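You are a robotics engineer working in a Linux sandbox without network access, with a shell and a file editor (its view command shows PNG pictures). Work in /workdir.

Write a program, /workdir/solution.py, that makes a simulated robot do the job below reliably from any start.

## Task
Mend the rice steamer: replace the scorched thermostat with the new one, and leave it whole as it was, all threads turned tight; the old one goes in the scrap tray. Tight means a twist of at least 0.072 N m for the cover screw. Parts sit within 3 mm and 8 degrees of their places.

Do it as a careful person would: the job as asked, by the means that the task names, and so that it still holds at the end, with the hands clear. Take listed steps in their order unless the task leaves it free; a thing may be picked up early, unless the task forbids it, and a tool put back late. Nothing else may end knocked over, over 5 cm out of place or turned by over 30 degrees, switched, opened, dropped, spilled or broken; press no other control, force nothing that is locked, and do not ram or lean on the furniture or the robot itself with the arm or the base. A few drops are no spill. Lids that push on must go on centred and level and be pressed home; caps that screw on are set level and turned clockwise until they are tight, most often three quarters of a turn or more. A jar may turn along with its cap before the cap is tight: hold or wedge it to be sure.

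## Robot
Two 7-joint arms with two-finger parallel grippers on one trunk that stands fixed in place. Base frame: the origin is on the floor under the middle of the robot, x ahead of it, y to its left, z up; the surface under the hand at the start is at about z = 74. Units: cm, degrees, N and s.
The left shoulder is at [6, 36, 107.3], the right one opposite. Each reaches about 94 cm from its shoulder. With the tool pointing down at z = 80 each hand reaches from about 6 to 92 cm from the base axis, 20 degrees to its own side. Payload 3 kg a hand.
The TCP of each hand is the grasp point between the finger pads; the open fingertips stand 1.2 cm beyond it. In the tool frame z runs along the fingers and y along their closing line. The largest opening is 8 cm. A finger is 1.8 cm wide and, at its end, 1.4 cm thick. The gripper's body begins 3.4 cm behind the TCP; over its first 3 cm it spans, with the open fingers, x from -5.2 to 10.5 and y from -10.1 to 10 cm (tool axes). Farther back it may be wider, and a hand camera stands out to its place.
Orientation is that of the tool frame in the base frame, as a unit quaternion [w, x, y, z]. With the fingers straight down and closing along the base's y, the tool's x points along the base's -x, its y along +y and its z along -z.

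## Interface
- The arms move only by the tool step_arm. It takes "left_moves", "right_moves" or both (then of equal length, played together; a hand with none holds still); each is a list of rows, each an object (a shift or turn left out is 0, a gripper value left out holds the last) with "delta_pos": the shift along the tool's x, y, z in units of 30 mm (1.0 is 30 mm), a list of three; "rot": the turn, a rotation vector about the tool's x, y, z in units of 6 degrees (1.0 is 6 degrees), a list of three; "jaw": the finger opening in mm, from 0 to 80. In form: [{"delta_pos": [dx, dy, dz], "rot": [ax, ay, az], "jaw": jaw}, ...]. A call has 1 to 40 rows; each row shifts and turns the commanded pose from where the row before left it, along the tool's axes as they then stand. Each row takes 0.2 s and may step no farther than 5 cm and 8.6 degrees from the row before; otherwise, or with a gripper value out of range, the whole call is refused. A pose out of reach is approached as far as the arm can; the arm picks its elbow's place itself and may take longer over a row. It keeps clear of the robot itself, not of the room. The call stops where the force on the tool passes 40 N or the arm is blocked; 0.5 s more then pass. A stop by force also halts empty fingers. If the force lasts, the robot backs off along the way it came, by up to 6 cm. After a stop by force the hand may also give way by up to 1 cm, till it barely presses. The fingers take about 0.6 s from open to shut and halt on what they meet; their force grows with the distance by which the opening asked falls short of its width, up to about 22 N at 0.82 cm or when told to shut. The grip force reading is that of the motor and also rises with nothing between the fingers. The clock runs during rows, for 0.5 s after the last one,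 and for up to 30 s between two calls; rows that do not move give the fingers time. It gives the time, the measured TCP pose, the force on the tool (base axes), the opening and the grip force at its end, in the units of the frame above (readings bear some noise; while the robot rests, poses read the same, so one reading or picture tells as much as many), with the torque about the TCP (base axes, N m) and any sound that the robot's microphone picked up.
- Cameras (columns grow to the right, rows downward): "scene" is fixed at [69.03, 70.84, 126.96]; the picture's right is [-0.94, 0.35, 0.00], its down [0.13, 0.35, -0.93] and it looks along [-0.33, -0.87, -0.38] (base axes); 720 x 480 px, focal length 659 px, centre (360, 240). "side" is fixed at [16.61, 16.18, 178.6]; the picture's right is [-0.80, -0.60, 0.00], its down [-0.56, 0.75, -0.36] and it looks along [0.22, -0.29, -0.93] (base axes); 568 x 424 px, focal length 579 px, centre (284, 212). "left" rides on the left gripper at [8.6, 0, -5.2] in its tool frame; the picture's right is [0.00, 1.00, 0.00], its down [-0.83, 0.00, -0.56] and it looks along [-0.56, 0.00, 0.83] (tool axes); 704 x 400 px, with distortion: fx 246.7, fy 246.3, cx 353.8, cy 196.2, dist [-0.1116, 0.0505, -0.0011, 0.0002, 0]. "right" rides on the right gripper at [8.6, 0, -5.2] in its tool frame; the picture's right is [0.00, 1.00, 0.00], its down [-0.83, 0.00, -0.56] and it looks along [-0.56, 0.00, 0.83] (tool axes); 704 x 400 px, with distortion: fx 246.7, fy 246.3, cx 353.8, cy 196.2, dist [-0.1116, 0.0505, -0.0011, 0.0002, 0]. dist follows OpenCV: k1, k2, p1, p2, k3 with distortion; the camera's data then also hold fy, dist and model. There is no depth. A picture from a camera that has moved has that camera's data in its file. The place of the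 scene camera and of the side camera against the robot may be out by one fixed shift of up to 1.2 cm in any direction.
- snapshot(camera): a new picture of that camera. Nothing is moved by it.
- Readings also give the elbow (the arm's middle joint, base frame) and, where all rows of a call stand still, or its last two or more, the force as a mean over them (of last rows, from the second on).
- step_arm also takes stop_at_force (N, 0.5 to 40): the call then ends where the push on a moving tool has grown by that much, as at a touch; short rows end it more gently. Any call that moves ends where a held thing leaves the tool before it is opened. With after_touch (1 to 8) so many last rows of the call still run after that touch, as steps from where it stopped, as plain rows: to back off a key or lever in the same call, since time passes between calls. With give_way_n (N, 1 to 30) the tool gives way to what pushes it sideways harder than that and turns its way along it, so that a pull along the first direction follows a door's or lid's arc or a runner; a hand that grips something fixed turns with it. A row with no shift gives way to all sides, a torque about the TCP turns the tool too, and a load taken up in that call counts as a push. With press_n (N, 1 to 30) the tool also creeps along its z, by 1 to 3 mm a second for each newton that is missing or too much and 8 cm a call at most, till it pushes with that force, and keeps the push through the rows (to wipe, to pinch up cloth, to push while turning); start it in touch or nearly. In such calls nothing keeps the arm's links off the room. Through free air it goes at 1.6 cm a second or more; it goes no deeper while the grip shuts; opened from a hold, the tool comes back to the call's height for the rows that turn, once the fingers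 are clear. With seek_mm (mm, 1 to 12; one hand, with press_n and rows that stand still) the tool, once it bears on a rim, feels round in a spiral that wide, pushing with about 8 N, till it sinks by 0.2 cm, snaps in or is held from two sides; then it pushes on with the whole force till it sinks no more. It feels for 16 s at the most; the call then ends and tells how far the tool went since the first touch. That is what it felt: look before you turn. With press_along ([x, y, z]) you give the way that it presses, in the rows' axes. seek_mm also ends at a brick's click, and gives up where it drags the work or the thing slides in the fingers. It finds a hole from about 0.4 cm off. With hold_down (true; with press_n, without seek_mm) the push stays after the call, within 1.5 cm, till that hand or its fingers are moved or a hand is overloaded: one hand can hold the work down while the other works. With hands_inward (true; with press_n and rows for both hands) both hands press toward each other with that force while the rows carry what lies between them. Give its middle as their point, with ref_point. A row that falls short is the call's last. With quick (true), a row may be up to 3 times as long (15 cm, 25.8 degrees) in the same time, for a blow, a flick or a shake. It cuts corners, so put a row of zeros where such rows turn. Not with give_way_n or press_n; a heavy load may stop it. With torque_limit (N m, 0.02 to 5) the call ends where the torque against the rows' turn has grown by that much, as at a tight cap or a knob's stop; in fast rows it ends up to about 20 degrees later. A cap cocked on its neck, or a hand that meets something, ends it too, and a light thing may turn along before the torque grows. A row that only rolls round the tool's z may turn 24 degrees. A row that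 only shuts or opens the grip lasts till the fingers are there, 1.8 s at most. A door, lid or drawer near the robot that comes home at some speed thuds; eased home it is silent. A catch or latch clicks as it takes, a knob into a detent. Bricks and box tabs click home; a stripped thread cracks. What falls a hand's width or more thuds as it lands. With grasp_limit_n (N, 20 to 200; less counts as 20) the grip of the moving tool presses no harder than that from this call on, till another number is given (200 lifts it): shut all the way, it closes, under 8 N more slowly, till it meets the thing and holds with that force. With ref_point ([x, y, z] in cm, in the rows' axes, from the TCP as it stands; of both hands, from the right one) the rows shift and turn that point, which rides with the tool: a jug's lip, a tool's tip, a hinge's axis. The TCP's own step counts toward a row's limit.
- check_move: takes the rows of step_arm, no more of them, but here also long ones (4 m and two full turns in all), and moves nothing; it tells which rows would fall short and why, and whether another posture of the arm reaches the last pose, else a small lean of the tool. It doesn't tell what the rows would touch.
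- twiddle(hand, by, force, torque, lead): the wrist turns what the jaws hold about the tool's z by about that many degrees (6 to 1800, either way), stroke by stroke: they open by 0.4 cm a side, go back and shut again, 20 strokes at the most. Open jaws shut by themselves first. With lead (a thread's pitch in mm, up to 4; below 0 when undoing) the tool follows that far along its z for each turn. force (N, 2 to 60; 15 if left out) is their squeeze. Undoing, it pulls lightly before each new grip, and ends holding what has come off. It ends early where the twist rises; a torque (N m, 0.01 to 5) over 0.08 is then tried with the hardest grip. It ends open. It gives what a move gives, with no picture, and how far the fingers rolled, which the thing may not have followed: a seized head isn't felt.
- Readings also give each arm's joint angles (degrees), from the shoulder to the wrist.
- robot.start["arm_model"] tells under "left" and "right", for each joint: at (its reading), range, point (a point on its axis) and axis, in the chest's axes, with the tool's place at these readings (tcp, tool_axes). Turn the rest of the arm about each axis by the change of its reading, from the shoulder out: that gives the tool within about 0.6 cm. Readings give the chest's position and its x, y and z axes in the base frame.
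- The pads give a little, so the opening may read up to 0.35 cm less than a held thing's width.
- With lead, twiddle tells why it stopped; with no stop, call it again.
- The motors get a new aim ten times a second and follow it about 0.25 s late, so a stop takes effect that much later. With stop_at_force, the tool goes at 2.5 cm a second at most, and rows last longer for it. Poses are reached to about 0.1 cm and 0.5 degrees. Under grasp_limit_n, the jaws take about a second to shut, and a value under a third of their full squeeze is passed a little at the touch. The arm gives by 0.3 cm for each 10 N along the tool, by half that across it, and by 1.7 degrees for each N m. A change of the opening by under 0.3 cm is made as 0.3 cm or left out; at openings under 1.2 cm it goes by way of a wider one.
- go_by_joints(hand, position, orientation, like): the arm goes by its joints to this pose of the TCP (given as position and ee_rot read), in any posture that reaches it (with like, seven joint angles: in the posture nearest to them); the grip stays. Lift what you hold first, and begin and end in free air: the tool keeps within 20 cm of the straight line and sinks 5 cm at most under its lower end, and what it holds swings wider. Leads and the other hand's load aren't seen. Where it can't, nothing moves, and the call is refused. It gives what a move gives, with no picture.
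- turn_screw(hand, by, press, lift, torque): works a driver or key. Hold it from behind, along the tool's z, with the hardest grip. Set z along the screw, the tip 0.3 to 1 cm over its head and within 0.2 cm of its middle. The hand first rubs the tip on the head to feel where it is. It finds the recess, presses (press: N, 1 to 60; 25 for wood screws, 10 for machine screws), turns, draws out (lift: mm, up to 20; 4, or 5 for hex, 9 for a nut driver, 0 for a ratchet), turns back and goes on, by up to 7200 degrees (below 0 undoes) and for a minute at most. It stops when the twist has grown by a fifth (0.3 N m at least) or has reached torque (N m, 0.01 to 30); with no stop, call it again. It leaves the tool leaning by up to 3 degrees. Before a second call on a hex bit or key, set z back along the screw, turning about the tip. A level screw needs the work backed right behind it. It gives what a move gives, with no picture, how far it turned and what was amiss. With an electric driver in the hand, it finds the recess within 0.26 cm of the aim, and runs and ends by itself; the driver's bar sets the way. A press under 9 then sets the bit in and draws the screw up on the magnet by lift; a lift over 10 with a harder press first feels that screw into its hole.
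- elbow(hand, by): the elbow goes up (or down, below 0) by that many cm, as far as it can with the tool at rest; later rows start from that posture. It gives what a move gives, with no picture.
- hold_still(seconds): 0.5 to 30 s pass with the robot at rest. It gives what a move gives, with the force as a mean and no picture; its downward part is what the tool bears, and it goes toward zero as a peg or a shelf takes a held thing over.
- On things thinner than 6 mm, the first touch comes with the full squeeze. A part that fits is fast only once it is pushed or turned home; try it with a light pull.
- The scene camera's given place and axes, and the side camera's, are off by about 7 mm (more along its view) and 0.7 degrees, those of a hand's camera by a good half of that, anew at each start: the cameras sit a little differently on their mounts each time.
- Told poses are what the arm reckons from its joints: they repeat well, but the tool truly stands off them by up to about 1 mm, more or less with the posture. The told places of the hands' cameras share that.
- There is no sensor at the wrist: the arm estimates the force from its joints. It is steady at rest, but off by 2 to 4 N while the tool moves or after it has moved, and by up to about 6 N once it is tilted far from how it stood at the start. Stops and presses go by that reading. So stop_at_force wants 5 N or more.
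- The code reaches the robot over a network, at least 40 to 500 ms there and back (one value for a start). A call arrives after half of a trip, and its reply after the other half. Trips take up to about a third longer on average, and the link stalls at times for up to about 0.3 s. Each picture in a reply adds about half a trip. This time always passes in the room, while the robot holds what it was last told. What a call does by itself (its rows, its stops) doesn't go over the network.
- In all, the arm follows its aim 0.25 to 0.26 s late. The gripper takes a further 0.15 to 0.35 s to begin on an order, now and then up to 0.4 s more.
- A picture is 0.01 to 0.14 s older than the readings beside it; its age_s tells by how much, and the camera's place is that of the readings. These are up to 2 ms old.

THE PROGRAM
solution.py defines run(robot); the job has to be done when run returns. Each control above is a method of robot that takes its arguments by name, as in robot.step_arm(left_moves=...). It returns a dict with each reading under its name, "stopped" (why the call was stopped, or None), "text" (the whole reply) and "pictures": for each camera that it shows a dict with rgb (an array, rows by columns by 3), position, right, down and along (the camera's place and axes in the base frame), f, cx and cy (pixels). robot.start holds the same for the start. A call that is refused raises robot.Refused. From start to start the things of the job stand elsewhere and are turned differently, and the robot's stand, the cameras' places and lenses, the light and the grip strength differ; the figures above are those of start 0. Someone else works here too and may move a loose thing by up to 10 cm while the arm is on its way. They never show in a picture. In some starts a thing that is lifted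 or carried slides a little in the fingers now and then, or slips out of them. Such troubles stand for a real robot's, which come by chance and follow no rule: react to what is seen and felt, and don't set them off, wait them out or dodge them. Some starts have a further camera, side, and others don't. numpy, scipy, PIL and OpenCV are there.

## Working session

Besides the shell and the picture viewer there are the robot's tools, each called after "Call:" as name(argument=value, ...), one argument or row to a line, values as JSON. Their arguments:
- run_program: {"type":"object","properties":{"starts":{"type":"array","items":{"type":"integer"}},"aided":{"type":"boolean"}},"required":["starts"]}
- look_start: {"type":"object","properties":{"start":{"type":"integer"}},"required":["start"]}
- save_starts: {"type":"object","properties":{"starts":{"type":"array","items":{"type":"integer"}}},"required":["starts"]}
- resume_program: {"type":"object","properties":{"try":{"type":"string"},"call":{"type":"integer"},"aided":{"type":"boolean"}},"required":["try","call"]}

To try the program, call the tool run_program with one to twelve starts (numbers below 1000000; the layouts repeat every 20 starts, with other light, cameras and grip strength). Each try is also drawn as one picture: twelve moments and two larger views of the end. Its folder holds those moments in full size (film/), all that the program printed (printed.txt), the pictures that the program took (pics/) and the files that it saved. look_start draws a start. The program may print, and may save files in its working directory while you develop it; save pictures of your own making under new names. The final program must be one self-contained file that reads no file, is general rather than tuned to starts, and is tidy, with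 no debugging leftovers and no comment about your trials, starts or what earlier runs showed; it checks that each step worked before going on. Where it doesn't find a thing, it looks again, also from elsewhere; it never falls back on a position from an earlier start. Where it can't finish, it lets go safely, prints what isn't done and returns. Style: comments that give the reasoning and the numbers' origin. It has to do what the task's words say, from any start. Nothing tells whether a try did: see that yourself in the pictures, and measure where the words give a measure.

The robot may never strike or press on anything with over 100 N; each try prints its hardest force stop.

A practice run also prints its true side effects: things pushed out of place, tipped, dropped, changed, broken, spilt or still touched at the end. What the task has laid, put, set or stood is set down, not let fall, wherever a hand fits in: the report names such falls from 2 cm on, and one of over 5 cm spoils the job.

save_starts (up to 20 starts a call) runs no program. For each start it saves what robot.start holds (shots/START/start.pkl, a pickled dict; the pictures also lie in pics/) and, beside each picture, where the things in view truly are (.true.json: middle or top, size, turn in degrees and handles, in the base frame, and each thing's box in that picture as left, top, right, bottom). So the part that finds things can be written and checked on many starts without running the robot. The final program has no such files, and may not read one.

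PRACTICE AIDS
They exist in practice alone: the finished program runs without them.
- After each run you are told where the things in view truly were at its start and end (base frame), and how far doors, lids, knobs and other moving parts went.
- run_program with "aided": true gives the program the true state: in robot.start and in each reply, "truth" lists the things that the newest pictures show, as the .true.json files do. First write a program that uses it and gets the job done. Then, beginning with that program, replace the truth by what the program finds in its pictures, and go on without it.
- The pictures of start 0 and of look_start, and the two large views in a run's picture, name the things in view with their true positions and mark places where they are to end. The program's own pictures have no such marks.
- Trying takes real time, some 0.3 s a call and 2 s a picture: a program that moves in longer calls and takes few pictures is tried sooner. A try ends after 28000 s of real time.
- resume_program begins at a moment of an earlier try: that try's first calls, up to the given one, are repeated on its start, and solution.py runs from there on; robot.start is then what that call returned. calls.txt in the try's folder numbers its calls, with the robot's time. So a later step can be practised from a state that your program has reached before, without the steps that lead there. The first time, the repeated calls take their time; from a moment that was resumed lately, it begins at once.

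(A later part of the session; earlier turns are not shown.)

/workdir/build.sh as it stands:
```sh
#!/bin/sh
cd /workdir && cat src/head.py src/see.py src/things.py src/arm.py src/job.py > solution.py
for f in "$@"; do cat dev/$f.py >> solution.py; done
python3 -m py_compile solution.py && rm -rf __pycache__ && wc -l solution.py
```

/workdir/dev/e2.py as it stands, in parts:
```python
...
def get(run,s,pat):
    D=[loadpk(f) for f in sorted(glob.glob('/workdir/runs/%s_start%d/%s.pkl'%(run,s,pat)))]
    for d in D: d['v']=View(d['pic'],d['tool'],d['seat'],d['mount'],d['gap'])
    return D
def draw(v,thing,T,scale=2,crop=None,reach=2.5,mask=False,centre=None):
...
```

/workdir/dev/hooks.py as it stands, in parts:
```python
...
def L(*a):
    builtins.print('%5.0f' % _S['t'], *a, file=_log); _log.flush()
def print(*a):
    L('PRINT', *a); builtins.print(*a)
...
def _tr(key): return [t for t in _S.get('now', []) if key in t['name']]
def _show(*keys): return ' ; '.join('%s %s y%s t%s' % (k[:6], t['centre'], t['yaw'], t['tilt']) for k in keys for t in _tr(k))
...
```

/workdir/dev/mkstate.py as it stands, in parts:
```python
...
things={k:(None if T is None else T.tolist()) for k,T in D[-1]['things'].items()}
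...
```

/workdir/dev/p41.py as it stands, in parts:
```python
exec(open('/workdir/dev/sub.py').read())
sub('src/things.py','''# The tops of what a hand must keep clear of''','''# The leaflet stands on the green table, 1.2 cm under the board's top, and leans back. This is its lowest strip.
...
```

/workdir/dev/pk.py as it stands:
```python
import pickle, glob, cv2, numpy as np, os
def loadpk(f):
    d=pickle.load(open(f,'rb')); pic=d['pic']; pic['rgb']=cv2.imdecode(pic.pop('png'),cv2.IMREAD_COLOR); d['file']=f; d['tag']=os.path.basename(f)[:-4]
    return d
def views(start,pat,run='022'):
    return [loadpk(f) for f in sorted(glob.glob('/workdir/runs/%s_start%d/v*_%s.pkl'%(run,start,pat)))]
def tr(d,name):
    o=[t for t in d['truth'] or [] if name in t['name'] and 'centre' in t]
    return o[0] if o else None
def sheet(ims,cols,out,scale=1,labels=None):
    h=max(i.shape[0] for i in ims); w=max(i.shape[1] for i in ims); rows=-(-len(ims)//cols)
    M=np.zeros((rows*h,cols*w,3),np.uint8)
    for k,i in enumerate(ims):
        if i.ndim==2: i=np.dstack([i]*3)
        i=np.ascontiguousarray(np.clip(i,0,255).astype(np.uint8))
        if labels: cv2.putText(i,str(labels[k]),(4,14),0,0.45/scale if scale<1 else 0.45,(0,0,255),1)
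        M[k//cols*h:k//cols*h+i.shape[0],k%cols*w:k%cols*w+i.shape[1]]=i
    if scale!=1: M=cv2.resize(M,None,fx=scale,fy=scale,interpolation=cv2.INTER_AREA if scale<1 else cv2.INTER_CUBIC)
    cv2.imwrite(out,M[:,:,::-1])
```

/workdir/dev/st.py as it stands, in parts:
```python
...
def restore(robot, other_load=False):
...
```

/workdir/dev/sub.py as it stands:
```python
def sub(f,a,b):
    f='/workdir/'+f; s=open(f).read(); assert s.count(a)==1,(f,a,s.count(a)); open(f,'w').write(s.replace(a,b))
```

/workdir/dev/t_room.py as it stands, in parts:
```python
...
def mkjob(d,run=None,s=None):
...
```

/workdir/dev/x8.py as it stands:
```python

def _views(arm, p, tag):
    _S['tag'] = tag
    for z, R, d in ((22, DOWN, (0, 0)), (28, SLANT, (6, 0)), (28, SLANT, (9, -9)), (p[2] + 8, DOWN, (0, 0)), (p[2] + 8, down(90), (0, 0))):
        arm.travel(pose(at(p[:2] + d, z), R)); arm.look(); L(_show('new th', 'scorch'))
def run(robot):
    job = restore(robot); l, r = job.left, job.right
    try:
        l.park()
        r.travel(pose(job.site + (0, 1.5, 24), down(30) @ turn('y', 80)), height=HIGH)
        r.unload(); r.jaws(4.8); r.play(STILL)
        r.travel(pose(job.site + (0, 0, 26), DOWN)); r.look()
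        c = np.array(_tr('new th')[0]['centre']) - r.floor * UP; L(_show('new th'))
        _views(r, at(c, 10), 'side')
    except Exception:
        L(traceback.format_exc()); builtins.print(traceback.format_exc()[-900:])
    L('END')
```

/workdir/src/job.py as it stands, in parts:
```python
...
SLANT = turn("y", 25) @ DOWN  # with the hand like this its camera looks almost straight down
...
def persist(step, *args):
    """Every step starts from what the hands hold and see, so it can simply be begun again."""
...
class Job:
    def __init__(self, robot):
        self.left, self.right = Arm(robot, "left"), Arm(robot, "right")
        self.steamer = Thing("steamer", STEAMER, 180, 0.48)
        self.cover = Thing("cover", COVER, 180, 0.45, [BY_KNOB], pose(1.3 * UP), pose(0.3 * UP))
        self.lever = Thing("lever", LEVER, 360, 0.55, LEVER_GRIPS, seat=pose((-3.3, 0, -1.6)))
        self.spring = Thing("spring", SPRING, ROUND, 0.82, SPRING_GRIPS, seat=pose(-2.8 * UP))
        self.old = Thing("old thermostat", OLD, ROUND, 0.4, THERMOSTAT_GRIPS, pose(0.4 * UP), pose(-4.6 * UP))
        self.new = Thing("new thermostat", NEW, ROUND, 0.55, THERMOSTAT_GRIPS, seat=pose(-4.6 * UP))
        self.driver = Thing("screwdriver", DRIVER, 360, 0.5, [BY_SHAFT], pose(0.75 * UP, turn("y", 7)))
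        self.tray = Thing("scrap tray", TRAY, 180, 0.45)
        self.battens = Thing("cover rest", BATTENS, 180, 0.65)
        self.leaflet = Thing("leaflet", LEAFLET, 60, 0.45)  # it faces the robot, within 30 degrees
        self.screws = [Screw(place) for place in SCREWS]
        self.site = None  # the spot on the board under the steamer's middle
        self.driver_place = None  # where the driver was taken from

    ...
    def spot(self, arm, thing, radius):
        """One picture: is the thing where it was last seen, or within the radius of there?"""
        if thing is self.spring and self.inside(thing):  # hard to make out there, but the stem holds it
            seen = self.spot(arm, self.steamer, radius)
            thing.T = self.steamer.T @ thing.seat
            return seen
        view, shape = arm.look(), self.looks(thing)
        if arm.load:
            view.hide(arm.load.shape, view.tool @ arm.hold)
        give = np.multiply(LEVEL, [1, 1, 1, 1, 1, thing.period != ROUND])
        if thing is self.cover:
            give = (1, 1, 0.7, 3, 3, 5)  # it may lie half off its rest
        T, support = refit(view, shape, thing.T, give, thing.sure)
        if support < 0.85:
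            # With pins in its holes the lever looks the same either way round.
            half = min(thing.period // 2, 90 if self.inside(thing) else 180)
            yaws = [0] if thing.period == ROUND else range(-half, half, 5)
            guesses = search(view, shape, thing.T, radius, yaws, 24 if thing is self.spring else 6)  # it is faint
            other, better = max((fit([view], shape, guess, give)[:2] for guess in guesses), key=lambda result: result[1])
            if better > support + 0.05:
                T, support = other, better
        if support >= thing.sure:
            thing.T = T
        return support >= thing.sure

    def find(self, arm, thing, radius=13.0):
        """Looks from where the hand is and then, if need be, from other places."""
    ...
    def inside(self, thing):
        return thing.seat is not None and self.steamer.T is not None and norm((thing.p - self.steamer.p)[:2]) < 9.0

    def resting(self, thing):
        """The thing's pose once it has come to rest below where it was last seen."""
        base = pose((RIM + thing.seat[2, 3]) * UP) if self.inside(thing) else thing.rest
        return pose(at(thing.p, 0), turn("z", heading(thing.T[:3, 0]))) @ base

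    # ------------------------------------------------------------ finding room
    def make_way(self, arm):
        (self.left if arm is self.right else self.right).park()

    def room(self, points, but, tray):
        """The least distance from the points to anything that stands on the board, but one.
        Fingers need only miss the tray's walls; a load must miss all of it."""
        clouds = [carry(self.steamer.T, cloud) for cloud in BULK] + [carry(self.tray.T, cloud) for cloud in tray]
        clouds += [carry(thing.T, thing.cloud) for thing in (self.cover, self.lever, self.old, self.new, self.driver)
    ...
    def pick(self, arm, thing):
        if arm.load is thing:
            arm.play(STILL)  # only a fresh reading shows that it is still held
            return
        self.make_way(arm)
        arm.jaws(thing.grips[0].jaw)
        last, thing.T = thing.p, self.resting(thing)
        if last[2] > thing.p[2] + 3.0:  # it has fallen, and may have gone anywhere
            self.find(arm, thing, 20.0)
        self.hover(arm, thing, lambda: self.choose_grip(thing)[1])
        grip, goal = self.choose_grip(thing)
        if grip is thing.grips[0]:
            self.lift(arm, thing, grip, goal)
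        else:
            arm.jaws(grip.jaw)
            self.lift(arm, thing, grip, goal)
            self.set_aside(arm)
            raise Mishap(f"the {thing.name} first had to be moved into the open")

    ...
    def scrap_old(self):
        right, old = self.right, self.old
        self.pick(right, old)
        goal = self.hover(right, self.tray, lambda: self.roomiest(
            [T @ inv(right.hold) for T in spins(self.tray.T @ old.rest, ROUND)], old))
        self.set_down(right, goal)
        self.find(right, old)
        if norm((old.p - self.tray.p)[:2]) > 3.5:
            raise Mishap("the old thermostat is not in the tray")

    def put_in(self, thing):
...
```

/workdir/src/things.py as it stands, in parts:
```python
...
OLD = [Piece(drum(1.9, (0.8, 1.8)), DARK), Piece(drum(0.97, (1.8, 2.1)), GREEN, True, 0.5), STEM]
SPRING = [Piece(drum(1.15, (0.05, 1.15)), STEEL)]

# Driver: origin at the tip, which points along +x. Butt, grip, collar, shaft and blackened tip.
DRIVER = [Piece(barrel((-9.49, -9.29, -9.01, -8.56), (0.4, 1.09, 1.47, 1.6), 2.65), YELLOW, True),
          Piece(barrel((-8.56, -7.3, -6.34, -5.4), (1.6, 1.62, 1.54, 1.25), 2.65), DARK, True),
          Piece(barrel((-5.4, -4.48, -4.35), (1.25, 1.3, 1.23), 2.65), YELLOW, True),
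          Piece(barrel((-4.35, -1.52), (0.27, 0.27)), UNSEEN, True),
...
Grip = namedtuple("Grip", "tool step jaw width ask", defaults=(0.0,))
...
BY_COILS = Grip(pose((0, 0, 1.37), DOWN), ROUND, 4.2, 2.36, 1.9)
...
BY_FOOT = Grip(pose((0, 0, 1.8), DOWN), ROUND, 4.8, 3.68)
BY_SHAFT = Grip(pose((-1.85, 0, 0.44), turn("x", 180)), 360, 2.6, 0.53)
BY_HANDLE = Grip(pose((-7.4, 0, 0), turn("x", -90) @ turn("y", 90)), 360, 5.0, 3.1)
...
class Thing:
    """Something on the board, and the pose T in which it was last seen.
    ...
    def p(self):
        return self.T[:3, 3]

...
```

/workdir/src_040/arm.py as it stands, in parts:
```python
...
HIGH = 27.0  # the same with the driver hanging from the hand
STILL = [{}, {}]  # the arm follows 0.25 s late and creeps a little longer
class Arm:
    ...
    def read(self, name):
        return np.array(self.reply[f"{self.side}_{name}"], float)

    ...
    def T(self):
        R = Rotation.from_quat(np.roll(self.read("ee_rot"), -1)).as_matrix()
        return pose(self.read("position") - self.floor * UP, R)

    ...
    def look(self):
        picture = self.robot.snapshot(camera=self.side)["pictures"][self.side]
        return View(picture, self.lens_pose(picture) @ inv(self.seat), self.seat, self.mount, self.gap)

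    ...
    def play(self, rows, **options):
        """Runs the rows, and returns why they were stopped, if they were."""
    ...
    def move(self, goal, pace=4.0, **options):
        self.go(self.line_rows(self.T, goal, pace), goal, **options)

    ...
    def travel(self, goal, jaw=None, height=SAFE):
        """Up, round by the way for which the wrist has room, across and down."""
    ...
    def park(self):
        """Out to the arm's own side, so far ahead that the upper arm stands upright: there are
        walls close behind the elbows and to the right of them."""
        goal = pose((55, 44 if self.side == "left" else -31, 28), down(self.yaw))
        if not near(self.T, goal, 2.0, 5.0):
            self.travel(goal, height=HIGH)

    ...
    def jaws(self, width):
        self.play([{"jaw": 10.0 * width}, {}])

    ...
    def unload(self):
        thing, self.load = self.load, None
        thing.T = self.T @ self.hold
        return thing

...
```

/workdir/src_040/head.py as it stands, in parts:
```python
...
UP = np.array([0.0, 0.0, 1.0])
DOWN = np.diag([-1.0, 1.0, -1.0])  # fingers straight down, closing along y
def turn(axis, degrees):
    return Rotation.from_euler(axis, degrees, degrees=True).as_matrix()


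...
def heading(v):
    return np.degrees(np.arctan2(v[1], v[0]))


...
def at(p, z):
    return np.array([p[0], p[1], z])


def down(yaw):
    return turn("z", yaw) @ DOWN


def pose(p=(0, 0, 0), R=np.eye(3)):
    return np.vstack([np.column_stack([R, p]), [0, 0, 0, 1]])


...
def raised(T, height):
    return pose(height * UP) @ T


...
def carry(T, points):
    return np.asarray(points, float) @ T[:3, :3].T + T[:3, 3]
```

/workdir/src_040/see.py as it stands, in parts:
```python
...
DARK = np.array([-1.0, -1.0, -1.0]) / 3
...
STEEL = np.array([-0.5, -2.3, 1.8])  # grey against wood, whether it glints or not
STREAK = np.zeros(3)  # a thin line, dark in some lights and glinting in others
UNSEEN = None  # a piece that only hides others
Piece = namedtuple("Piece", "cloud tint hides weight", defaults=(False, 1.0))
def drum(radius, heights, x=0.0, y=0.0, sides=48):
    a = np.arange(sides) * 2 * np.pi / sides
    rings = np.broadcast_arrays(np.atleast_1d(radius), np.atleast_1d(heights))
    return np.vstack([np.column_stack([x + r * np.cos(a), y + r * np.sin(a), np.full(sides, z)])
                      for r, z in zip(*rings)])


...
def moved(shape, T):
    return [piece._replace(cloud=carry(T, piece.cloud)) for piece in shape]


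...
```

Call:
resume_program(
  try="041_start165",
  call=399,
  aided=true,
)

```text
start 165: the program ran to its end; ended at 684 s after 4 calls; force stops 0; side effects: rc spring is still touched; picture: runs/042_start165/film.png
truly, at the start (base frame, cm): new thermostat middle [59.2, -11.9, 77.1], turned -19.0 degrees; rice steamer bottom cover middle [52.8, 8.5, 90.7], turned -90.0 degrees; cover screw middle [52.8, 16.1, 89.9], turned -90.0 degrees; cover screw middle [52.8, 0.9, 89.9], turned -90.0 degrees; scrap top [42.8, -17.0, 75.6], turned -90.0 degrees; upturned rice steamer middle [51.7, 8.5, 82.9], turned -90.0 degrees; rice steamer job board middle [49.8, 8.5, 75.1], turned -90.0 degrees; scrap tray middle [42.8, -17.0, 76.6], turned -90.0 degrees
truly, at the end (base frame, cm): new thermostat middle [52.9, 8.5, 87.1], turned -19.0 degrees; thermostat spring middle [55.2, 44.0, 102.2], turned -90.0 degrees; switch lever middle [55.8, -23.3, 75.8], turned -90.0 degrees; rice steamer bottom cover middle [55.2, 32.0, 77.1], turned -90.0 degrees; cover screw middle [55.1, 39.6, 76.3], turned 152.0 degrees; cover screw middle [55.3, 24.4, 76.3], turned 135.0 degrees; scorched thermostat middle [43.0, -16.8, 77.5], turned -90.0 degrees; scrap top [42.8, -17.0, 75.6], turned -90.0 degrees; upturned rice steamer middle [51.9, 8.5, 82.9], turned -90.0 degrees; rice steamer job board middle [49.8, 8.5, 75.1], turned -90.0 degrees; stubby screwdriver middle [36.8, 0.2, 76.8], turned -90.0 degrees; scrap tray middle [42.8, -17.0, 76.6], turned -90.0 degrees
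Traceback (most recent call last):
  File "solution.py", line 1354, in run
    r.travel(pose(job.site + (0, 1.5, 24), down(30) @ turn('y', 80)), height=HIGH)
    ~~~~~~~~^^^^^^^^^^^^^^^^^^^^^^^^^^^^^^^^^^^^^^^^^^^^^^^^^^^^^^^^^^^^^^^^^^^^^^
  File "solution.py", line 552, in travel
    self.move(over)
    ~~~~~~~~~^^^^^^
  File "solution.py", line 528, in move
    self.go(self.line_rows(self.T, goal, pace), goal, **options)
    ~~~~~~~^^^^^^^^^^^^^^^^^^^^^^^^^^^^^^^^^^^^^^^^^^^^^^^^^^^^^
  File "solution.py", line 525, in go
    raise Halted(f"the {self.side} hand was stopped on its way")
<run_path>.Halted: the right hand was stopped on its way
```

```bash
cd /workdir && sed -i "s/down(30) @ turn('y', 80)/down(-150) @ turn('y', 70)/; s/(0, 1.5, 24)/(0, 1.5, 21)/" dev/x8.py && ./build.sh hooks st x8
```

```text
1361 solution.py
```

Call:
resume_program(
  try="041_start165",
  call=390,
  aided=true,
)

```text
start 165: the program ran to its end; ended at 681 s after 10 calls; force stops 0; side effects: rc spring is still touched; picture: runs/043_start165/film.png
truly, at the start (base frame, cm): new thermostat middle [59.2, -11.9, 77.1], turned -19.0 degrees; rice steamer bottom cover middle [52.8, 8.5, 90.7], turned -90.0 degrees; cover screw middle [52.8, 16.1, 89.9], turned -90.0 degrees; cover screw middle [52.8, 0.9, 89.9], turned -90.0 degrees; scrap top [42.8, -17.0, 75.6], turned -90.0 degrees; upturned rice steamer middle [51.7, 8.5, 82.9], turned -90.0 degrees; rice steamer job board middle [49.8, 8.5, 75.1], turned -90.0 degrees; scrap tray middle [42.8, -17.0, 76.6], turned -90.0 degrees
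truly, at the end (base frame, cm): new thermostat middle [56.4, 13.6, 88.0], turned -136.0 degrees; thermostat spring middle [55.2, 44.0, 102.2], turned -90.0 degrees; switch lever middle [55.8, -23.3, 75.8], turned -90.0 degrees; rice steamer bottom cover middle [55.2, 32.0, 77.1], turned -90.0 degrees; cover screw middle [55.1, 39.6, 76.3], turned 152.0 degrees; cover screw middle [55.3, 24.4, 76.3], turned 135.0 degrees; scorched thermostat middle [43.0, -16.8, 77.5], turned -90.0 degrees; scrap top [42.8, -17.0, 75.6], turned -90.0 degrees; upturned rice steamer middle [51.9, 8.5, 82.9], turned -90.0 degrees; rice steamer job board middle [49.8, 8.5, 75.1], turned -90.0 degrees; stubby screwdriver middle [36.8, 0.2, 76.8], turned -90.0 degrees; scrap tray middle [42.8, -17.0, 76.6], turned -90.0 degrees
Traceback (most recent call last):
  File "solution.py", line 1356, in run
    r.travel(pose(job.site + (0, 0, 26), DOWN)); r.look()
    ~~~~~~~~^^^^^^^^^^^^^^^^^^^^^^^^^^^^^^^^^^^
  File "solution.py", line 552, in travel
    self.move(over)
    ~~~~~~~~~^^^^^^
  File "solution.py", line 528, in move
    self.go(self.line_rows(self.T, goal, pace), goal, **options)
    ~~~~~~~^^^^^^^^^^^^^^^^^^^^^^^^^^^^^^^^^^^^^^^^^^^^^^^^^^^^^
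  File "solution.py", line 525, in go
    raise Halted(f"the {self.side} hand was stopped on its way")
<run_path>.Halted: the right hand was stopped on its way
```

```bash
cd /workdir && cut -c1-250 runs/043_start165/log.txt | head -20
```

```text
  668     r travel n15 [52.91  8.58 26.94] y-150.5 F [ 0.4  0.7 -0.8] Tz 0.07 gap 3.66 J[12 24 37] J7 -155.8 E[ 24 -27 133]  new th [52.9, 8.6, 101.7] y-169.0 t0  
  670    UNWIND right [  11.6   24.    36.9   98.7  -16.2   63.2 -155.8] [  27.1   20.8   18.7   99.    -7.8   61.9 -161. ] [52.91  8.56 26.95] None
  673     r travel/move n11 [53.19  9.95 26.97] y-150.1 F [ 0.2 -0.4 -3.1] Tz 0.1 gap 3.64 J[45 12  0] J7 -25.4 E[ 17 -26 136]  new th [53.6, 10.2, 102.1] y166.0 t70  
  674     r travel/move n4 [53.18  9.84 21.03] y-149.7 F [ 1.   0.3 -3.5] Tz 0.03 gap 3.64 J[44 18  1] J7 -19.7 E[ 18 -24 135]  new th [53.6, 10.2, 96.2] y165.0 t70  
  675     r jaws n2 [53.18  9.84 21.04] y-149.7 F [ 1.   0.2 -2.9] Tz 0.04 gap 4.84 J[44 18  1] J7 -19.7 E[ 18 -24 135]    
  676     r  n2 [53.18  9.84 21.03] y-149.7 F [ 1.   0.2 -2.9] Tz 0.04 gap 4.84 J[44 18  1] J7 -19.7 E[ 18 -24 135]    
  679     r travel n10 [53.19  9.89 22.  ] y-29.6 F [ 1.2  0.6 -2.7] Tz 0.01 gap 4.84 J[ 68  19 -24] J7 -161.4 E[ 15 -21 135]    
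  681     r travel/move n11 [53.13  9.09 24.09] y-5.2 F [ 1.1  0.  -0.9] Tz -0.01 gap 4.84 J[ 73  35 -39] J7 -150.1 E[ 18 -15 130]    
  681 Traceback (most recent call last):
  File "solution.py", line 1356, in run
    r.travel(pose(job.site + (0, 0, 26), DOWN)); r.look()
    ~~~~~~~~^^^^^^^^^^^^^^^^^^^^^^^^^^^^^^^^^^^
  File "solution.py", line 552, in travel
    self.move(over)
    ~~~~~~~~~^^^^^^
  File "solution.py", line 528, in move
    self.go(self.line_rows(self.T, goal, pace), goal, **options)
    ~~~~~~~^^^^^^^^^^^^^^^^^^^^^^^^^^^^^^^^^^^^^^^^^^^^^^^^^^^^^
  File "solution.py", line 525, in go
    raise Halted(f"the {self.side} hand was stopped on its way")
```

```bash
cd /workdir && cat > dev/x8.py <<'EOF'

def _views(arm, p, tag):
    _S['tag'] = tag
    for z, R, d in ((22, DOWN, (0, 0)), (28, SLANT, (6, 0)), (28, SLANT, (9, -9)), (p[2] + 8, DOWN, (0, 0)), (p[2] + 8, down(90), (0, 0))):
        arm.travel(pose(at(p[:2] + d, z), R)); arm.look(); L(_show('new th', 'scorch'))
def _topple(r, p, yaw, tilt, level):
    r.travel(pose(p, down(yaw)), height=HIGH)
    r.move(pose(p, down(yaw) @ turn('y', tilt)))
    r.unload(); r.jaws(4.8); r.play(STILL); r.move(pose(at(p, 24), down(yaw)))
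    r.travel(pose(at(p, 26) + (6, 0, 0), SLANT)); r.look()
    c = np.array(_tr('new th')[0]['centre']) - r.floor * UP; L(_show('new th'))
    _views(r, at(c, level), 'side')
def run(robot):
    job = restore(robot); l, r = job.left, job.right
    try:
        l.park()
        PLACE
    except Exception:
        L(traceback.format_exc()); builtins.print(traceback.format_exc()[-900:])
    L('END')
EOF
sed "s/PLACE/_topple(r, job.site + (0, 0, 19.5), -150, 60, 10)/" dev/x8.py > dev/x9.py; ./build.sh hooks st x9
```

```text
1364 solution.py
```

Call:
resume_program(
  try="041_start165",
  call=390,
  aided=true,
)

```text
start 165: the program ran to its end; ended at 713 s after 39 calls; force stops 0; side effects: rc spring is still touched; picture: runs/044_start165/film.png
truly, at the start (base frame, cm): new thermostat middle [59.2, -11.9, 77.1], turned -19.0 degrees; rice steamer bottom cover middle [52.8, 8.5, 90.7], turned -90.0 degrees; cover screw middle [52.8, 16.1, 89.9], turned -90.0 degrees; cover screw middle [52.8, 0.9, 89.9], turned -90.0 degrees; scrap top [42.8, -17.0, 75.6], turned -90.0 degrees; upturned rice steamer middle [51.7, 8.5, 82.9], turned -90.0 degrees; rice steamer job board middle [49.8, 8.5, 75.1], turned -90.0 degrees; scrap tray middle [42.8, -17.0, 76.6], turned -90.0 degrees
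truly, at the end (base frame, cm): new thermostat middle [53.0, 8.4, 87.1], turned 6.0 degrees; thermostat spring middle [55.2, 44.0, 102.2], turned -90.0 degrees; switch lever middle [55.8, -23.3, 75.8], turned -90.0 degrees; rice steamer bottom cover middle [55.2, 32.0, 77.1], turned -90.0 degrees; scorched thermostat middle [43.0, -16.8, 77.5], turned -90.0 degrees; scrap top [42.8, -17.0, 75.6], turned -90.0 degrees; upturned rice steamer middle [51.9, 8.5, 82.9], turned -90.0 degrees; rice steamer job board middle [49.8, 8.5, 75.1], turned -90.0 degrees; stubby screwdriver middle [36.8, 0.2, 76.8], turned -90.0 degrees; scrap tray middle [42.8, -17.0, 76.6], turned -90.0 degrees; rice steamer leaflet middle [85.7, -18.5, 87.3], turned -82.0 degrees
```

```bash
cd /workdir && sed "s/PLACE/_topple(r, job.site + (3, -22, 7), -150, 72, 0)/" dev/x8.py > dev/x9.py; ./build.sh hooks st x9
```

```text
1364 solution.py
```

Call:
resume_program(
  try="041_start165",
  call=390,
  aided=true,
)

```text
start 165: the program ran to its end; ended at 679 s after 8 calls; force stops 0; side effects: rc stat is still touched; rc spring is still touched; picture: runs/045_start165/film.png
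truly, at the start (base frame, cm): new thermostat middle [59.2, -11.9, 77.1], turned -19.0 degrees; rice steamer bottom cover middle [52.8, 8.5, 90.7], turned -90.0 degrees; cover screw middle [52.8, 16.1, 89.9], turned -90.0 degrees; cover screw middle [52.8, 0.9, 89.9], turned -90.0 degrees; scrap top [42.8, -17.0, 75.6], turned -90.0 degrees; upturned rice steamer middle [51.7, 8.5, 82.9], turned -90.0 degrees; rice steamer job board middle [49.8, 8.5, 75.1], turned -90.0 degrees; scrap tray middle [42.8, -17.0, 76.6], turned -90.0 degrees
truly, at the end (base frame, cm): new thermostat middle [56.2, -13.4, 81.8], turned -168.0 degrees; thermostat spring middle [55.2, 43.9, 102.2], turned -90.0 degrees; switch lever middle [55.8, -23.3, 75.8], turned -90.0 degrees; rice steamer bottom cover middle [55.2, 32.0, 77.1], turned -90.0 degrees; scorched thermostat middle [43.0, -16.8, 77.5], turned -90.0 degrees; scrap top [42.8, -17.0, 75.6], turned -90.0 degrees; scrap tray middle [42.8, -17.0, 76.6], turned -90.0 degrees; upturned rice steamer middle [51.9, 8.5, 82.9], turned -90.0 degrees; rice steamer job board middle [49.8, 8.5, 75.1], turned -90.0 degrees; stubby screwdriver middle [36.8, 0.2, 76.8], turned -90.0 degrees; rice steamer leaflet middle [85.7, -18.5, 87.3], turned -82.0 degrees
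Traceback (most recent call last):
  File "solution.py", line 1361, in run
    _topple(r, job.site + (3, -22, 7), -150, 72, 0)
    ~~~~~~~^^^^^^^^^^^^^^^^^^^^^^^^^^^^^^^^^^^^^^^^
  File "solution.py", line 1352, in _topple
    r.move(pose(p, down(yaw) @ turn('y', tilt)))
    ~~~~~~^^^^^^^^^^^^^^^^^^^^^^^^^^^^^^^^^^^^^^
  File "solution.py", line 528, in move
    self.go(self.line_rows(self.T, goal, pace), goal, **options)
    ~~~~~~~^^^^^^^^^^^^^^^^^^^^^^^^^^^^^^^^^^^^^^^^^^^^^^^^^^^^^
  File "solution.py", line 525, in go
    raise Halted(f"the {self.side} hand was stopped on its way")
<run_path>.Halted: the right hand was stopped on its way
```

```bash
cd /workdir && grep -v "travel\|UNWIND" runs/044_start165/log.txt | cut -c1-200 | head -20; cut -c1-250 runs/045_start165/log.txt | head -8
```

```text
  676     r move n10 [53.19  8.46 19.46] y-150.2 F [ 1.3  0.  -1.9] Tz 0.13 gap 3.64 J[ 2 24 42] J7 -44.5 E[ 24 -30 134]  new th [53.6, 8.7, 94.5] y176.0 t60  
  677     r jaws n2 [53.19  8.46 19.46] y-150.2 F [ 1.3  0.  -1.5] Tz 0.12 gap 4.84 J[ 2 24 42] J7 -44.5 E[ 24 -30 134]    
  678     r  n2 [53.19  8.46 19.46] y-150.2 F [ 1.3  0.1 -1.5] Tz 0.12 gap 4.84 J[ 2 24 42] J7 -44.5 E[ 24 -30 134]    
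  681     r move n10 [53.22  8.33 24.03] y-149.7 F [ 0.1  0.3 -0.3] Tz 0.07 gap 4.84 J[-3 33 55] J7 -148.2 E[ 28 -30 131]    
  686    LOOK v001_r__ drift 0.063
  686 new th [53.0, 8.4, 87.1] y6.0 t0
  691    LOOK v002_r_side_ drift 0.013
  691 new th [53.0, 8.4, 87.1] y6.0 t0 ; scorch [43.0, -16.8, 77.5] y-90.0 t0
  694    LOOK v003_r_side_ drift 0.059
  694 new th [53.0, 8.4, 87.1] y6.0 t0 ; scorch [43.0, -16.8, 77.5] y-90.0 t0
  699    LOOK v004_r_side_ drift 0.050
  699 new th [53.0, 8.4, 87.1] y6.0 t0 ; scorch [43.0, -16.8, 77.5] y-90.0 t0
  706    LOOK v005_r_side_ drift 0.026
  706 new th [53.0, 8.4, 87.1] y6.0 t0 ; scorch [43.0, -16.8, 77.5] y-90.0 t0
  713    LOOK v006_r_side_ drift 0.170
  713 new th [53.0, 8.4, 87.1] y6.0 t0 ; scorch [43.0, -16.8, 77.5] y-90.0 t0
  713 END
  668     r travel n15 [52.91  8.55 26.94] y-150.3 F [ 0.5  0.4 -1.2] Tz 0.09 gap 3.66 J[12 24 37] J7 -156.2 E[ 23 -27 134]  new th [52.9, 8.6, 101.7] y-169.0 t0  
  670    UNWIND right [  11.7   23.7   36.6   99.   -15.7   62.7 -156.2] [  27.2   20.6   18.6   99.2   -7.5   61.6 -161.3] [52.92  8.55 26.96] None
  672     r travel/move n8 [ 56.2  -13.57  27.01] y-149.7 F [0.7 0.5 0.3] Tz 0.02 gap 3.66 J[12  4 13] J7 -185.4 E[ 15 -32 138]  new th [56.2, -13.5, 101.7] y-168.0 t0  
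  674     r travel/move n8 [ 56.15 -13.55   6.94] y-150.2 F [ 0.6  0.3 -1.1] Tz 0.1 gap 3.66 J[15 25  9] J7 -180.0 E[ 26 -30 133]  new th [56.2, -13.5, 81.7] y-169.0 t0  
  677     r move n12 [ 56.19 -13.4    7.03] y-150.0 F [-0.5  0.2 -0.1] Tz 0.09 gap 3.64 J[-43  59  69] J7 -142.6 E[ 32 -50 121] LEANT  on something, up to 37 N chest position new th [56.3, -13.4, 81.8] y-168.0 t0 STOP in row 1 the arm was blocked; th
  679    UNWIND right [ -42.6   58.8   68.8  121.3  -71.2   57.8 -142.6] [  14.3   24.7    9.3  127.2   -9.2   28.3 -179.1] [ 56.18 -13.44   7.01] None
  679 Traceback (most recent call last):
  File "solution.py", line 1361, in run
```

```bash
cd /workdir && python3 - <<'EOF'
s=open('dev/x8.py').read()
s=s.replace("""    r.travel(pose(p, down(yaw)), height=HIGH)
    r.move(pose(p, down(yaw) @ turn('y', tilt)))
""","""    r.travel(pose(p, down(yaw) @ turn('y', tilt)), height=HIGH)
""").replace("r.move(pose(at(p, 24), down(yaw)))","r.move(raised(r.T, 27 - r.p[2])); r.move(pose(at(p, 27), down(yaw)))")
open('dev/x8.py','w').write(s)
EOF
sed "s/PLACE/_topple(r, job.site + (0, 1.0, 21), -150, 70, 10)/" dev/x8.py > dev/x9.py; ./build.sh hooks st x9
```

```text
1363 solution.py
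```

Call:
resume_program(
  try="041_start165",
  call=390,
  aided=true,
)

```text
start 165: the program ran to its end; ended at 705 s after 30 calls; force stops 0; side effects: rc spring is still touched; picture: runs/046_start165/film.png
truly, at the start (base frame, cm): new thermostat middle [59.2, -11.9, 77.1], turned -19.0 degrees; rice steamer bottom cover middle [52.8, 8.5, 90.7], turned -90.0 degrees; cover screw middle [52.8, 16.1, 89.9], turned -90.0 degrees; cover screw middle [52.8, 0.9, 89.9], turned -90.0 degrees; scrap top [42.8, -17.0, 75.6], turned -90.0 degrees; upturned rice steamer middle [51.7, 8.5, 82.9], turned -90.0 degrees; rice steamer job board middle [49.8, 8.5, 75.1], turned -90.0 degrees; scrap tray middle [42.8, -17.0, 76.6], turned -90.0 degrees
truly, at the end (base frame, cm): new thermostat middle [52.4, 7.7, 87.1], turned 140.0 degrees; thermostat spring middle [55.1, 44.0, 102.2], turned -90.0 degrees; switch lever middle [55.8, -23.3, 75.8], turned -90.0 degrees; rice steamer bottom cover middle [55.2, 32.0, 77.1], turned -90.0 degrees; scorched thermostat middle [43.0, -16.8, 77.5], turned -90.0 degrees; scrap top [42.8, -17.0, 75.6], turned -90.0 degrees; upturned rice steamer middle [51.9, 8.5, 82.9], turned -90.0 degrees; rice steamer job board middle [49.8, 8.5, 75.1], turned -90.0 degrees; stubby screwdriver middle [36.8, 0.2, 76.8], turned -90.0 degrees; scrap tray middle [42.8, -17.0, 76.6], turned -90.0 degrees; rice steamer leaflet middle [85.7, -18.5, 87.3], turned -82.0 degrees
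```

```bash
cd /workdir && sed "s/PLACE/_topple(r, job.site + (5, -19, 8), 120, 80, 0)/" dev/x8.py > dev/x9.py; ./build.sh hooks st x9
```

```text
1363 solution.py
```

Call:
resume_program(
  try="041_start165",
  call=390,
  aided=true,
)

```text
start 165: the program ran to its end; ended at 673 s after 6 calls; force stops 1, the hardest at 40 N; side effects: rc stat is still touched; rc spring is still touched; picture: runs/047_start165/film.png
truly, at the start (base frame, cm): new thermostat middle [59.2, -11.9, 77.1], turned -19.0 degrees; rice steamer bottom cover middle [52.8, 8.5, 90.7], turned -90.0 degrees; cover screw middle [52.8, 16.1, 89.9], turned -90.0 degrees; cover screw middle [52.8, 0.9, 89.9], turned -90.0 degrees; scrap top [42.8, -17.0, 75.6], turned -90.0 degrees; upturned rice steamer middle [51.7, 8.5, 82.9], turned -90.0 degrees; rice steamer job board middle [49.8, 8.5, 75.1], turned -90.0 degrees; scrap tray middle [42.8, -17.0, 76.6], turned -90.0 degrees
truly, at the end (base frame, cm): new thermostat middle [58.6, -11.1, 92.3], turned 61.0 degrees; thermostat spring middle [55.1, 44.0, 102.1], turned -90.0 degrees; switch lever middle [55.8, -23.3, 75.8], turned -90.0 degrees; rice steamer bottom cover middle [55.2, 32.0, 77.1], turned -90.0 degrees; scorched thermostat middle [43.0, -16.8, 77.5], turned -90.0 degrees; scrap top [42.8, -17.0, 75.6], turned -90.0 degrees; upturned rice steamer middle [51.9, 8.5, 82.9], turned -90.0 degrees; scrap tray middle [42.8, -17.0, 76.6], turned -90.0 degrees; rice steamer job board middle [49.8, 8.5, 75.1], turned -90.0 degrees; stubby screwdriver middle [36.8, 0.2, 76.8], turned -90.0 degrees; rice steamer leaflet middle [85.7, -18.5, 87.3], turned -82.0 degrees
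Traceback (most recent call last):
  File "solution.py", line 1360, in run
    _topple(r, job.site + (5, -19, 8), 120, 80, 0)
    ~~~~~~~^^^^^^^^^^^^^^^^^^^^^^^^^^^^^^^^^^^^^^^
  File "solution.py", line 1351, in _topple
    r.travel(pose(p, down(yaw) @ turn('y', tilt)), height=HIGH)
    ~~~~~~~~^^^^^^^^^^^^^^^^^^^^^^^^^^^^^^^^^^^^^^^^^^^^^^^^^^^
  File "solution.py", line 558, in travel
    self.move(goal)
    ~~~~~~~~~^^^^^^
  File "solution.py", line 528, in move
    self.go(self.line_rows(self.T, goal, pace), goal, **options)
    ~~~~~~~^^^^^^^^^^^^^^^^^^^^^^^^^^^^^^^^^^^^^^^^^^^^^^^^^^^^^
  File "solution.py", line 525, in go
    raise Halted(f"the {self.side} hand was stopped on its way")
<run_path>.Halted: the right hand was stopped on its way
```

```bash
cd /workdir && cat > dev/t_side.py <<'EOF'
exec(open('/workdir/dev/e2.py').read())
D=get('046',165,'v0*')[:6]
ims=[draw(d['v'],None,pose((52.8,8.5,11.5)),scale=4,crop=(115,110)) for d in D]
cv2.imwrite('/workdir/pics/side2.png',np.vstack([np.hstack(ims[:3]),np.hstack(ims[3:6])])[...,::-1])
print(tr(D[2],'new th'))
EOF
python3 dev/t_side.py
```

```text
{'name': 'new thermostat', 'centre': [52.4, 7.7, 87.1], 'size': [3.8, 3.8, 3.9], 'yaw': 140.0, 'tilt': 90, 'foot_top_z': [84.4, 89.7]}
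```

View /workdir/pics/side2.png

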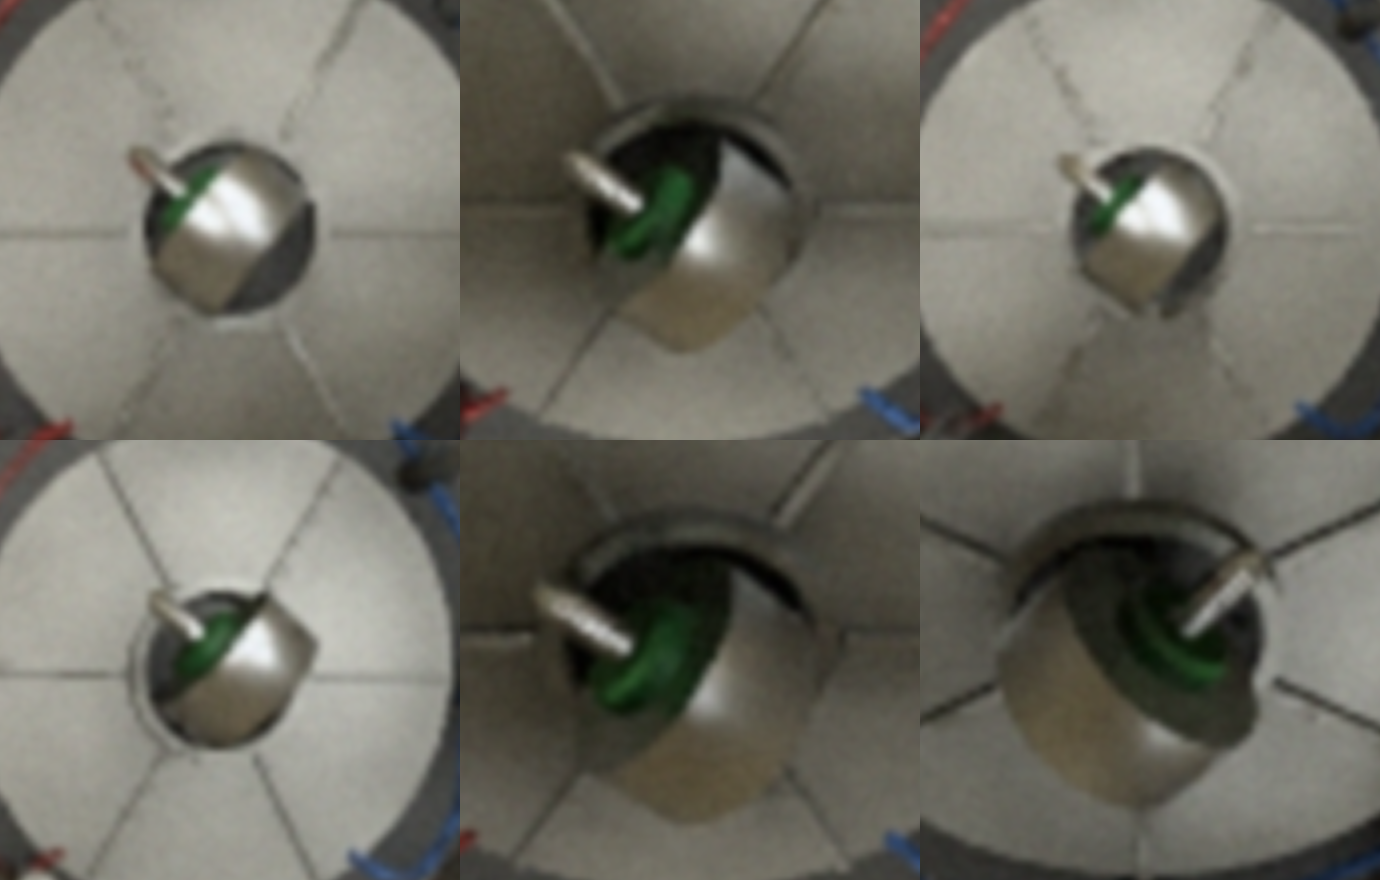

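```bash
cd /workdir && cat > dev/t_side2.py <<'EOF'
exec(open('/workdir/dev/t_room.py').read().split("if __name__")[0])
import time
def trial(shape,d,T,radius,seat=pose(-4.4*UP)):
    global fit
    j=mkjob(d); j.right.look=lambda: d['v']; j.right.load=None
    t=Thing('x',shape,360,0.0,rest=pose(0.4*UP),seat=None); t.T=T
    Q=[]; _f=fit
    def fit2(*a):
        o=_f(*a); Q.append(round(float(o[1]),2)); return o
    fit=fit2; ok=j.spot(j.right,t,radius); fit=_f
    return t,max(Q)
pos=get('041',162,'v0[56]*_r_scrap-old_spot')[1:]
neg=[(get(r,s,'v*_r_scrap-old_spot')) for r,s in (('041',165),('041',166),('041',167),('041',168),('041',169),('033',146),('033',135))]
neg=[d for D in neg for d in D if d['load'] is None]
tray=get('044',165,'v00[34]*')+get('046',165,'v00[134]*')
for tint,w in ((np.array([0.5,0,-1]),2.0),(np.array([1.0,0,-1]),2.0),(np.array([0.5,0,-1]),1.0),(DARK,2.0)):
    shape=moved([Piece(drum(1.9,(0,1.8)),tint,True),Piece(drum(0.28,(2.3,3.9)),tint,True,w)],pose((-0.9,0,1.9),turn('y',90)))
    print(tint,w)
    o=[]
    for d in pos[:9]:
        t,q=trial(shape,d,pose(at(d['things']['steamer'][:3,3],10.2)),20); c=np.array(tr(d,'scorch')['centre'][:2])
        o.append('%.2f(%.1f,y%.0f)'%(q,norm(carry(t.T,(1.05,0,0))[:2]-c),heading(t.T[:3,0])))
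    print(' pos',*o)
    print(' neg',[trial(shape,d,pose(d['things']['old'][:3,3]+0.2*UP),20)[1] for d in neg])
    print(' tray',[trial(shape,d,pose((43,-16.8,0.4)),20)[1] for d in tray])
EOF
python3 dev/t_side2.py
```

```text
[ 0.5  0.  -1. ] 2.0
 pos 0.54(0.1,y56) 0.57(0.2,y56) 0.91(0.1,y58) 0.57(0.2,y64) 0.81(0.2,y66) 0.55(0.2,y69) 0.77(0.1,y67) 0.51(0.3,y64) 0.77(0.1,y67)
 neg [0.43, 0.36, 0.44, 0.26, 0.39, 0.25, 0.38, 0.19, 0.52, 0.3, 0.42, 0.47, 0.39, 0.27, 0.46, 0.41, 0.26]
 tray [0.4, 0.41, 0.38, 0.42, 0.38]
[ 1.  0. -1.] 2.0
 pos 0.69(0.1,y56) 0.66(0.1,y57) 0.87(0.1,y59) 0.61(0.2,y64) 0.84(0.2,y66) 0.57(0.2,y68) 0.85(0.1,y68) 0.59(0.3,y66) 0.84(0.1,y67)
 neg [0.31, 0.32, 0.36, 0.29, 0.25, 0.22, 0.36, 0.18, 0.35, 0.24, 0.35, 0.13, 0.36, 0.27, 0.36, 0.38, 0.21]
 tray [0.4, 0.4, 0.38, 0.26, 0.4]
[ 0.5  0.  -1. ] 1.0
 pos 0.55(0.1,y56) 0.56(0.2,y56) 0.91(0.1,y58) 0.55(0.2,y64) 0.84(0.2,y66) 0.47(0.2,y68) 0.76(0.1,y67) 0.47(0.2,y64) 0.80(0.1,y66)
 neg [0.43, 0.41, 0.46, 0.32, 0.4, 0.28, 0.36, 0.24, 0.41, 0.29, 0.42, 0.47, 0.4, 0.24, 0.45, 0.46, 0.28]
 tray [0.49, 0.42, 0.51, 0.46, 0.4]
[-0.33 -0.33 -0.33] 2.0
 pos 0.55(0.1,y55) 0.54(0.2,y56) 0.34(1.3,y-11) 0.38(1.1,y10) 0.31(1.3,y-0) 0.38(0.9,y8) 0.24(1.2,y-4) 0.43(1.0,y9) 0.31(1.4,y0)
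 neg [0.46, 0.48, 0.38, 0.39, 0.42, 0.37, 0.36, 0.45, 0.35, 0.36, 0.31, 0.45, 0.3, 0.41, 0.49, 0.49, 0.38]
 tray [0.69, 0.54, 0.73, 0.73, 0.5]
```

```bash
cd /workdir && cat > dev/p42.py <<'EOF'
exec(open('/workdir/dev/sub.py').read())
sub('src/see.py','''STREAK = np.zeros(3)''','''RUST = np.array([1.0, 0.0, -1.0])  # brown against grey, black, wood or red
STREAK = np.zeros(3)''')
sub('src/things.py','''SPRING = [Piece(drum(1.15, (0.05, 1.15)), STEEL)]
''','''SPRING = [Piece(drum(1.15, (0.05, 1.15)), STEEL)]

# The old thermostat on its side, its stem toward +x.
TOPPLED = moved([Piece(drum(1.9, (0.0, 1.8)), RUST, True), Piece(drum(0.28, (2.3, 3.9)), RUST, True, 2.0)],
                pose((-0.9, 0, 1.9), turn("y", 90)))
''')
sub('src/things.py','''BY_SHAFT = Grip''','''BY_FLANKS = Grip(pose((0, 0, 2.3), DOWN), 180, 5.2, 3.68)
BY_SHAFT = Grip''')
sub('src/job.py','''        self.new = Thing(''','''        self.upright = self.old
        self.toppled = Thing("old thermostat", TOPPLED, 360, 0.5, [BY_FLANKS], pose(0.4 * UP), pose(-4.4 * UP))
        self.new = Thing(''')
sub('src/job.py','''            half = min(thing.period // 2, 90 if self.inside(thing) else 180)
''','''            half = 90 if thing is self.lever and self.inside(thing) else thing.period // 2
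''')
sub('src/job.py','''    # ------------------------------------------------------------ finding room''','''    def fallen(self, thing):
        """It left the fingers in mid-air, and may have gone anywhere."""
        return thing.p[2] > self.resting(thing)[2, 3] + 3.0

    # ------------------------------------------------------------ finding room''')
sub('src/job.py','''        last, thing.T = thing.p, self.resting(thing)
        if last[2] > thing.p[2] + 3.0:  # it has fallen, and may have gone anywhere
            self.find(arm, thing, 20.0)
''','''        fallen, thing.T = self.fallen(thing), self.resting(thing)
        if fallen:
            self.find(arm, thing, 20.0)
''')
sub('src/job.py','''        right, old = self.right, self.old
        self.pick(right, old)
''','''        right, old = self.right, self.old
        if self.fallen(old):  # if it has landed on its side, it goes into the tray like that
            self.upright.T, self.toppled.T = old.T, self.resting(old)
            right.travel(pose(at(old.p[:2] + (6, 0), 28), SLANT))
            old = self.old = self.toppled if self.spot(right, self.toppled, 20.0) else self.upright
        self.pick(right, old)
''')
sub('src/job.py','''        self.find(right, old)
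        if norm((old.p - self.tray.p)[:2]) > 3.5:
''','''        self.find(right, old)
        self.find(right, self.tray)
        if norm((old.p - self.tray.p)[:2]) > 4.6:  # on the tray's wall it would be 5.1 or more
''')
EOF
python3 dev/p42.py && python3 dev/mkstate.py 041 162 v058 && cat > dev/x10.py <<'EOF'

def run(robot):
    job = restore(robot, True); l, r = job.left, job.right
    try:
        job.old.T = raised(job.old.T, 9.7)
        l.load, l.held_by = job.spring, BY_COILS; l.hold = inv(BY_COILS.tool)
        for st in ((job.scrap_old,), (job.put_in, job.new), (job.put_back_spring,), (job.put_in, job.lever)):
            persist(*st)
    except Exception:
        L(traceback.format_exc()); builtins.print(traceback.format_exc()[-900:])
    L('END')
EOF
./build.sh hooks st x10; sed -n 374,380p runs/041_start162/calls.txt
```

```text
1372 solution.py
374 691.2 s step_arm
375 692.9 s step_arm
376 694.6 s step_arm
377 695.9 s step_arm
378 697.6 s step_arm
379 697.7 s snapshot
380 699.5 s step_arm
```

Call:
resume_program(
  try="041_start162",
  call=377,
  aided=true,
)

```text
start 162: the program ran to its end; ended at 880 s after 113 calls; force stops 0; side effects: none; picture: runs/048_start162/film.png
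truly, at the start (base frame, cm): new thermostat middle [57.2, -5.2, 77.1], turned 92.0 degrees; rice steamer bottom cover middle [47.8, 13.5, 90.7], turned -90.0 degrees; cover screw middle [47.8, 21.1, 89.9], turned -90.0 degrees; cover screw middle [47.8, 5.9, 89.9], turned -90.0 degrees; scrap top [37.8, -12.0, 75.6], turned -90.0 degrees; scrap tray middle [37.8, -12.0, 76.6], turned -90.0 degrees; upturned rice steamer middle [46.7, 13.5, 82.9], turned -90.0 degrees; rice steamer leaflet middle [79.6, -13.9, 87.3], turned -99.0 degrees; stubby screwdriver middle [31.8, 5.0, 76.8], turned -90.0 degrees; rice steamer job board middle [44.8, 13.5, 75.1], turned -90.0 degrees
truly, at the end (base frame, cm): new thermostat middle [47.9, 13.3, 87.1], turned 92.0 degrees; thermostat spring middle [47.9, 13.3, 87.6], turned -91.0 degrees; switch lever middle [44.6, 13.2, 88.8], turned -90.0 degrees; rice steamer bottom cover middle [50.4, 36.9, 77.1], turned -90.0 degrees; cover screw middle [50.4, 44.5, 76.3], turned 158.0 degrees; cover screw middle [50.4, 29.3, 76.3], turned 137.0 degrees; scorched thermostat middle [39.2, -12.1, 77.5], turned 90.0 degrees; scrap top [37.8, -12.0, 75.6], turned -90.0 degrees; upturned rice steamer middle [46.8, 13.3, 82.9], turned -90.0 degrees; rice steamer job board middle [44.8, 13.5, 75.1], turned -90.0 degrees; stubby screwdriver middle [31.9, 5.3, 76.8], turned -90.0 degrees; scrap tray middle [37.8, -12.0, 76.6], turned -90.0 degrees
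```

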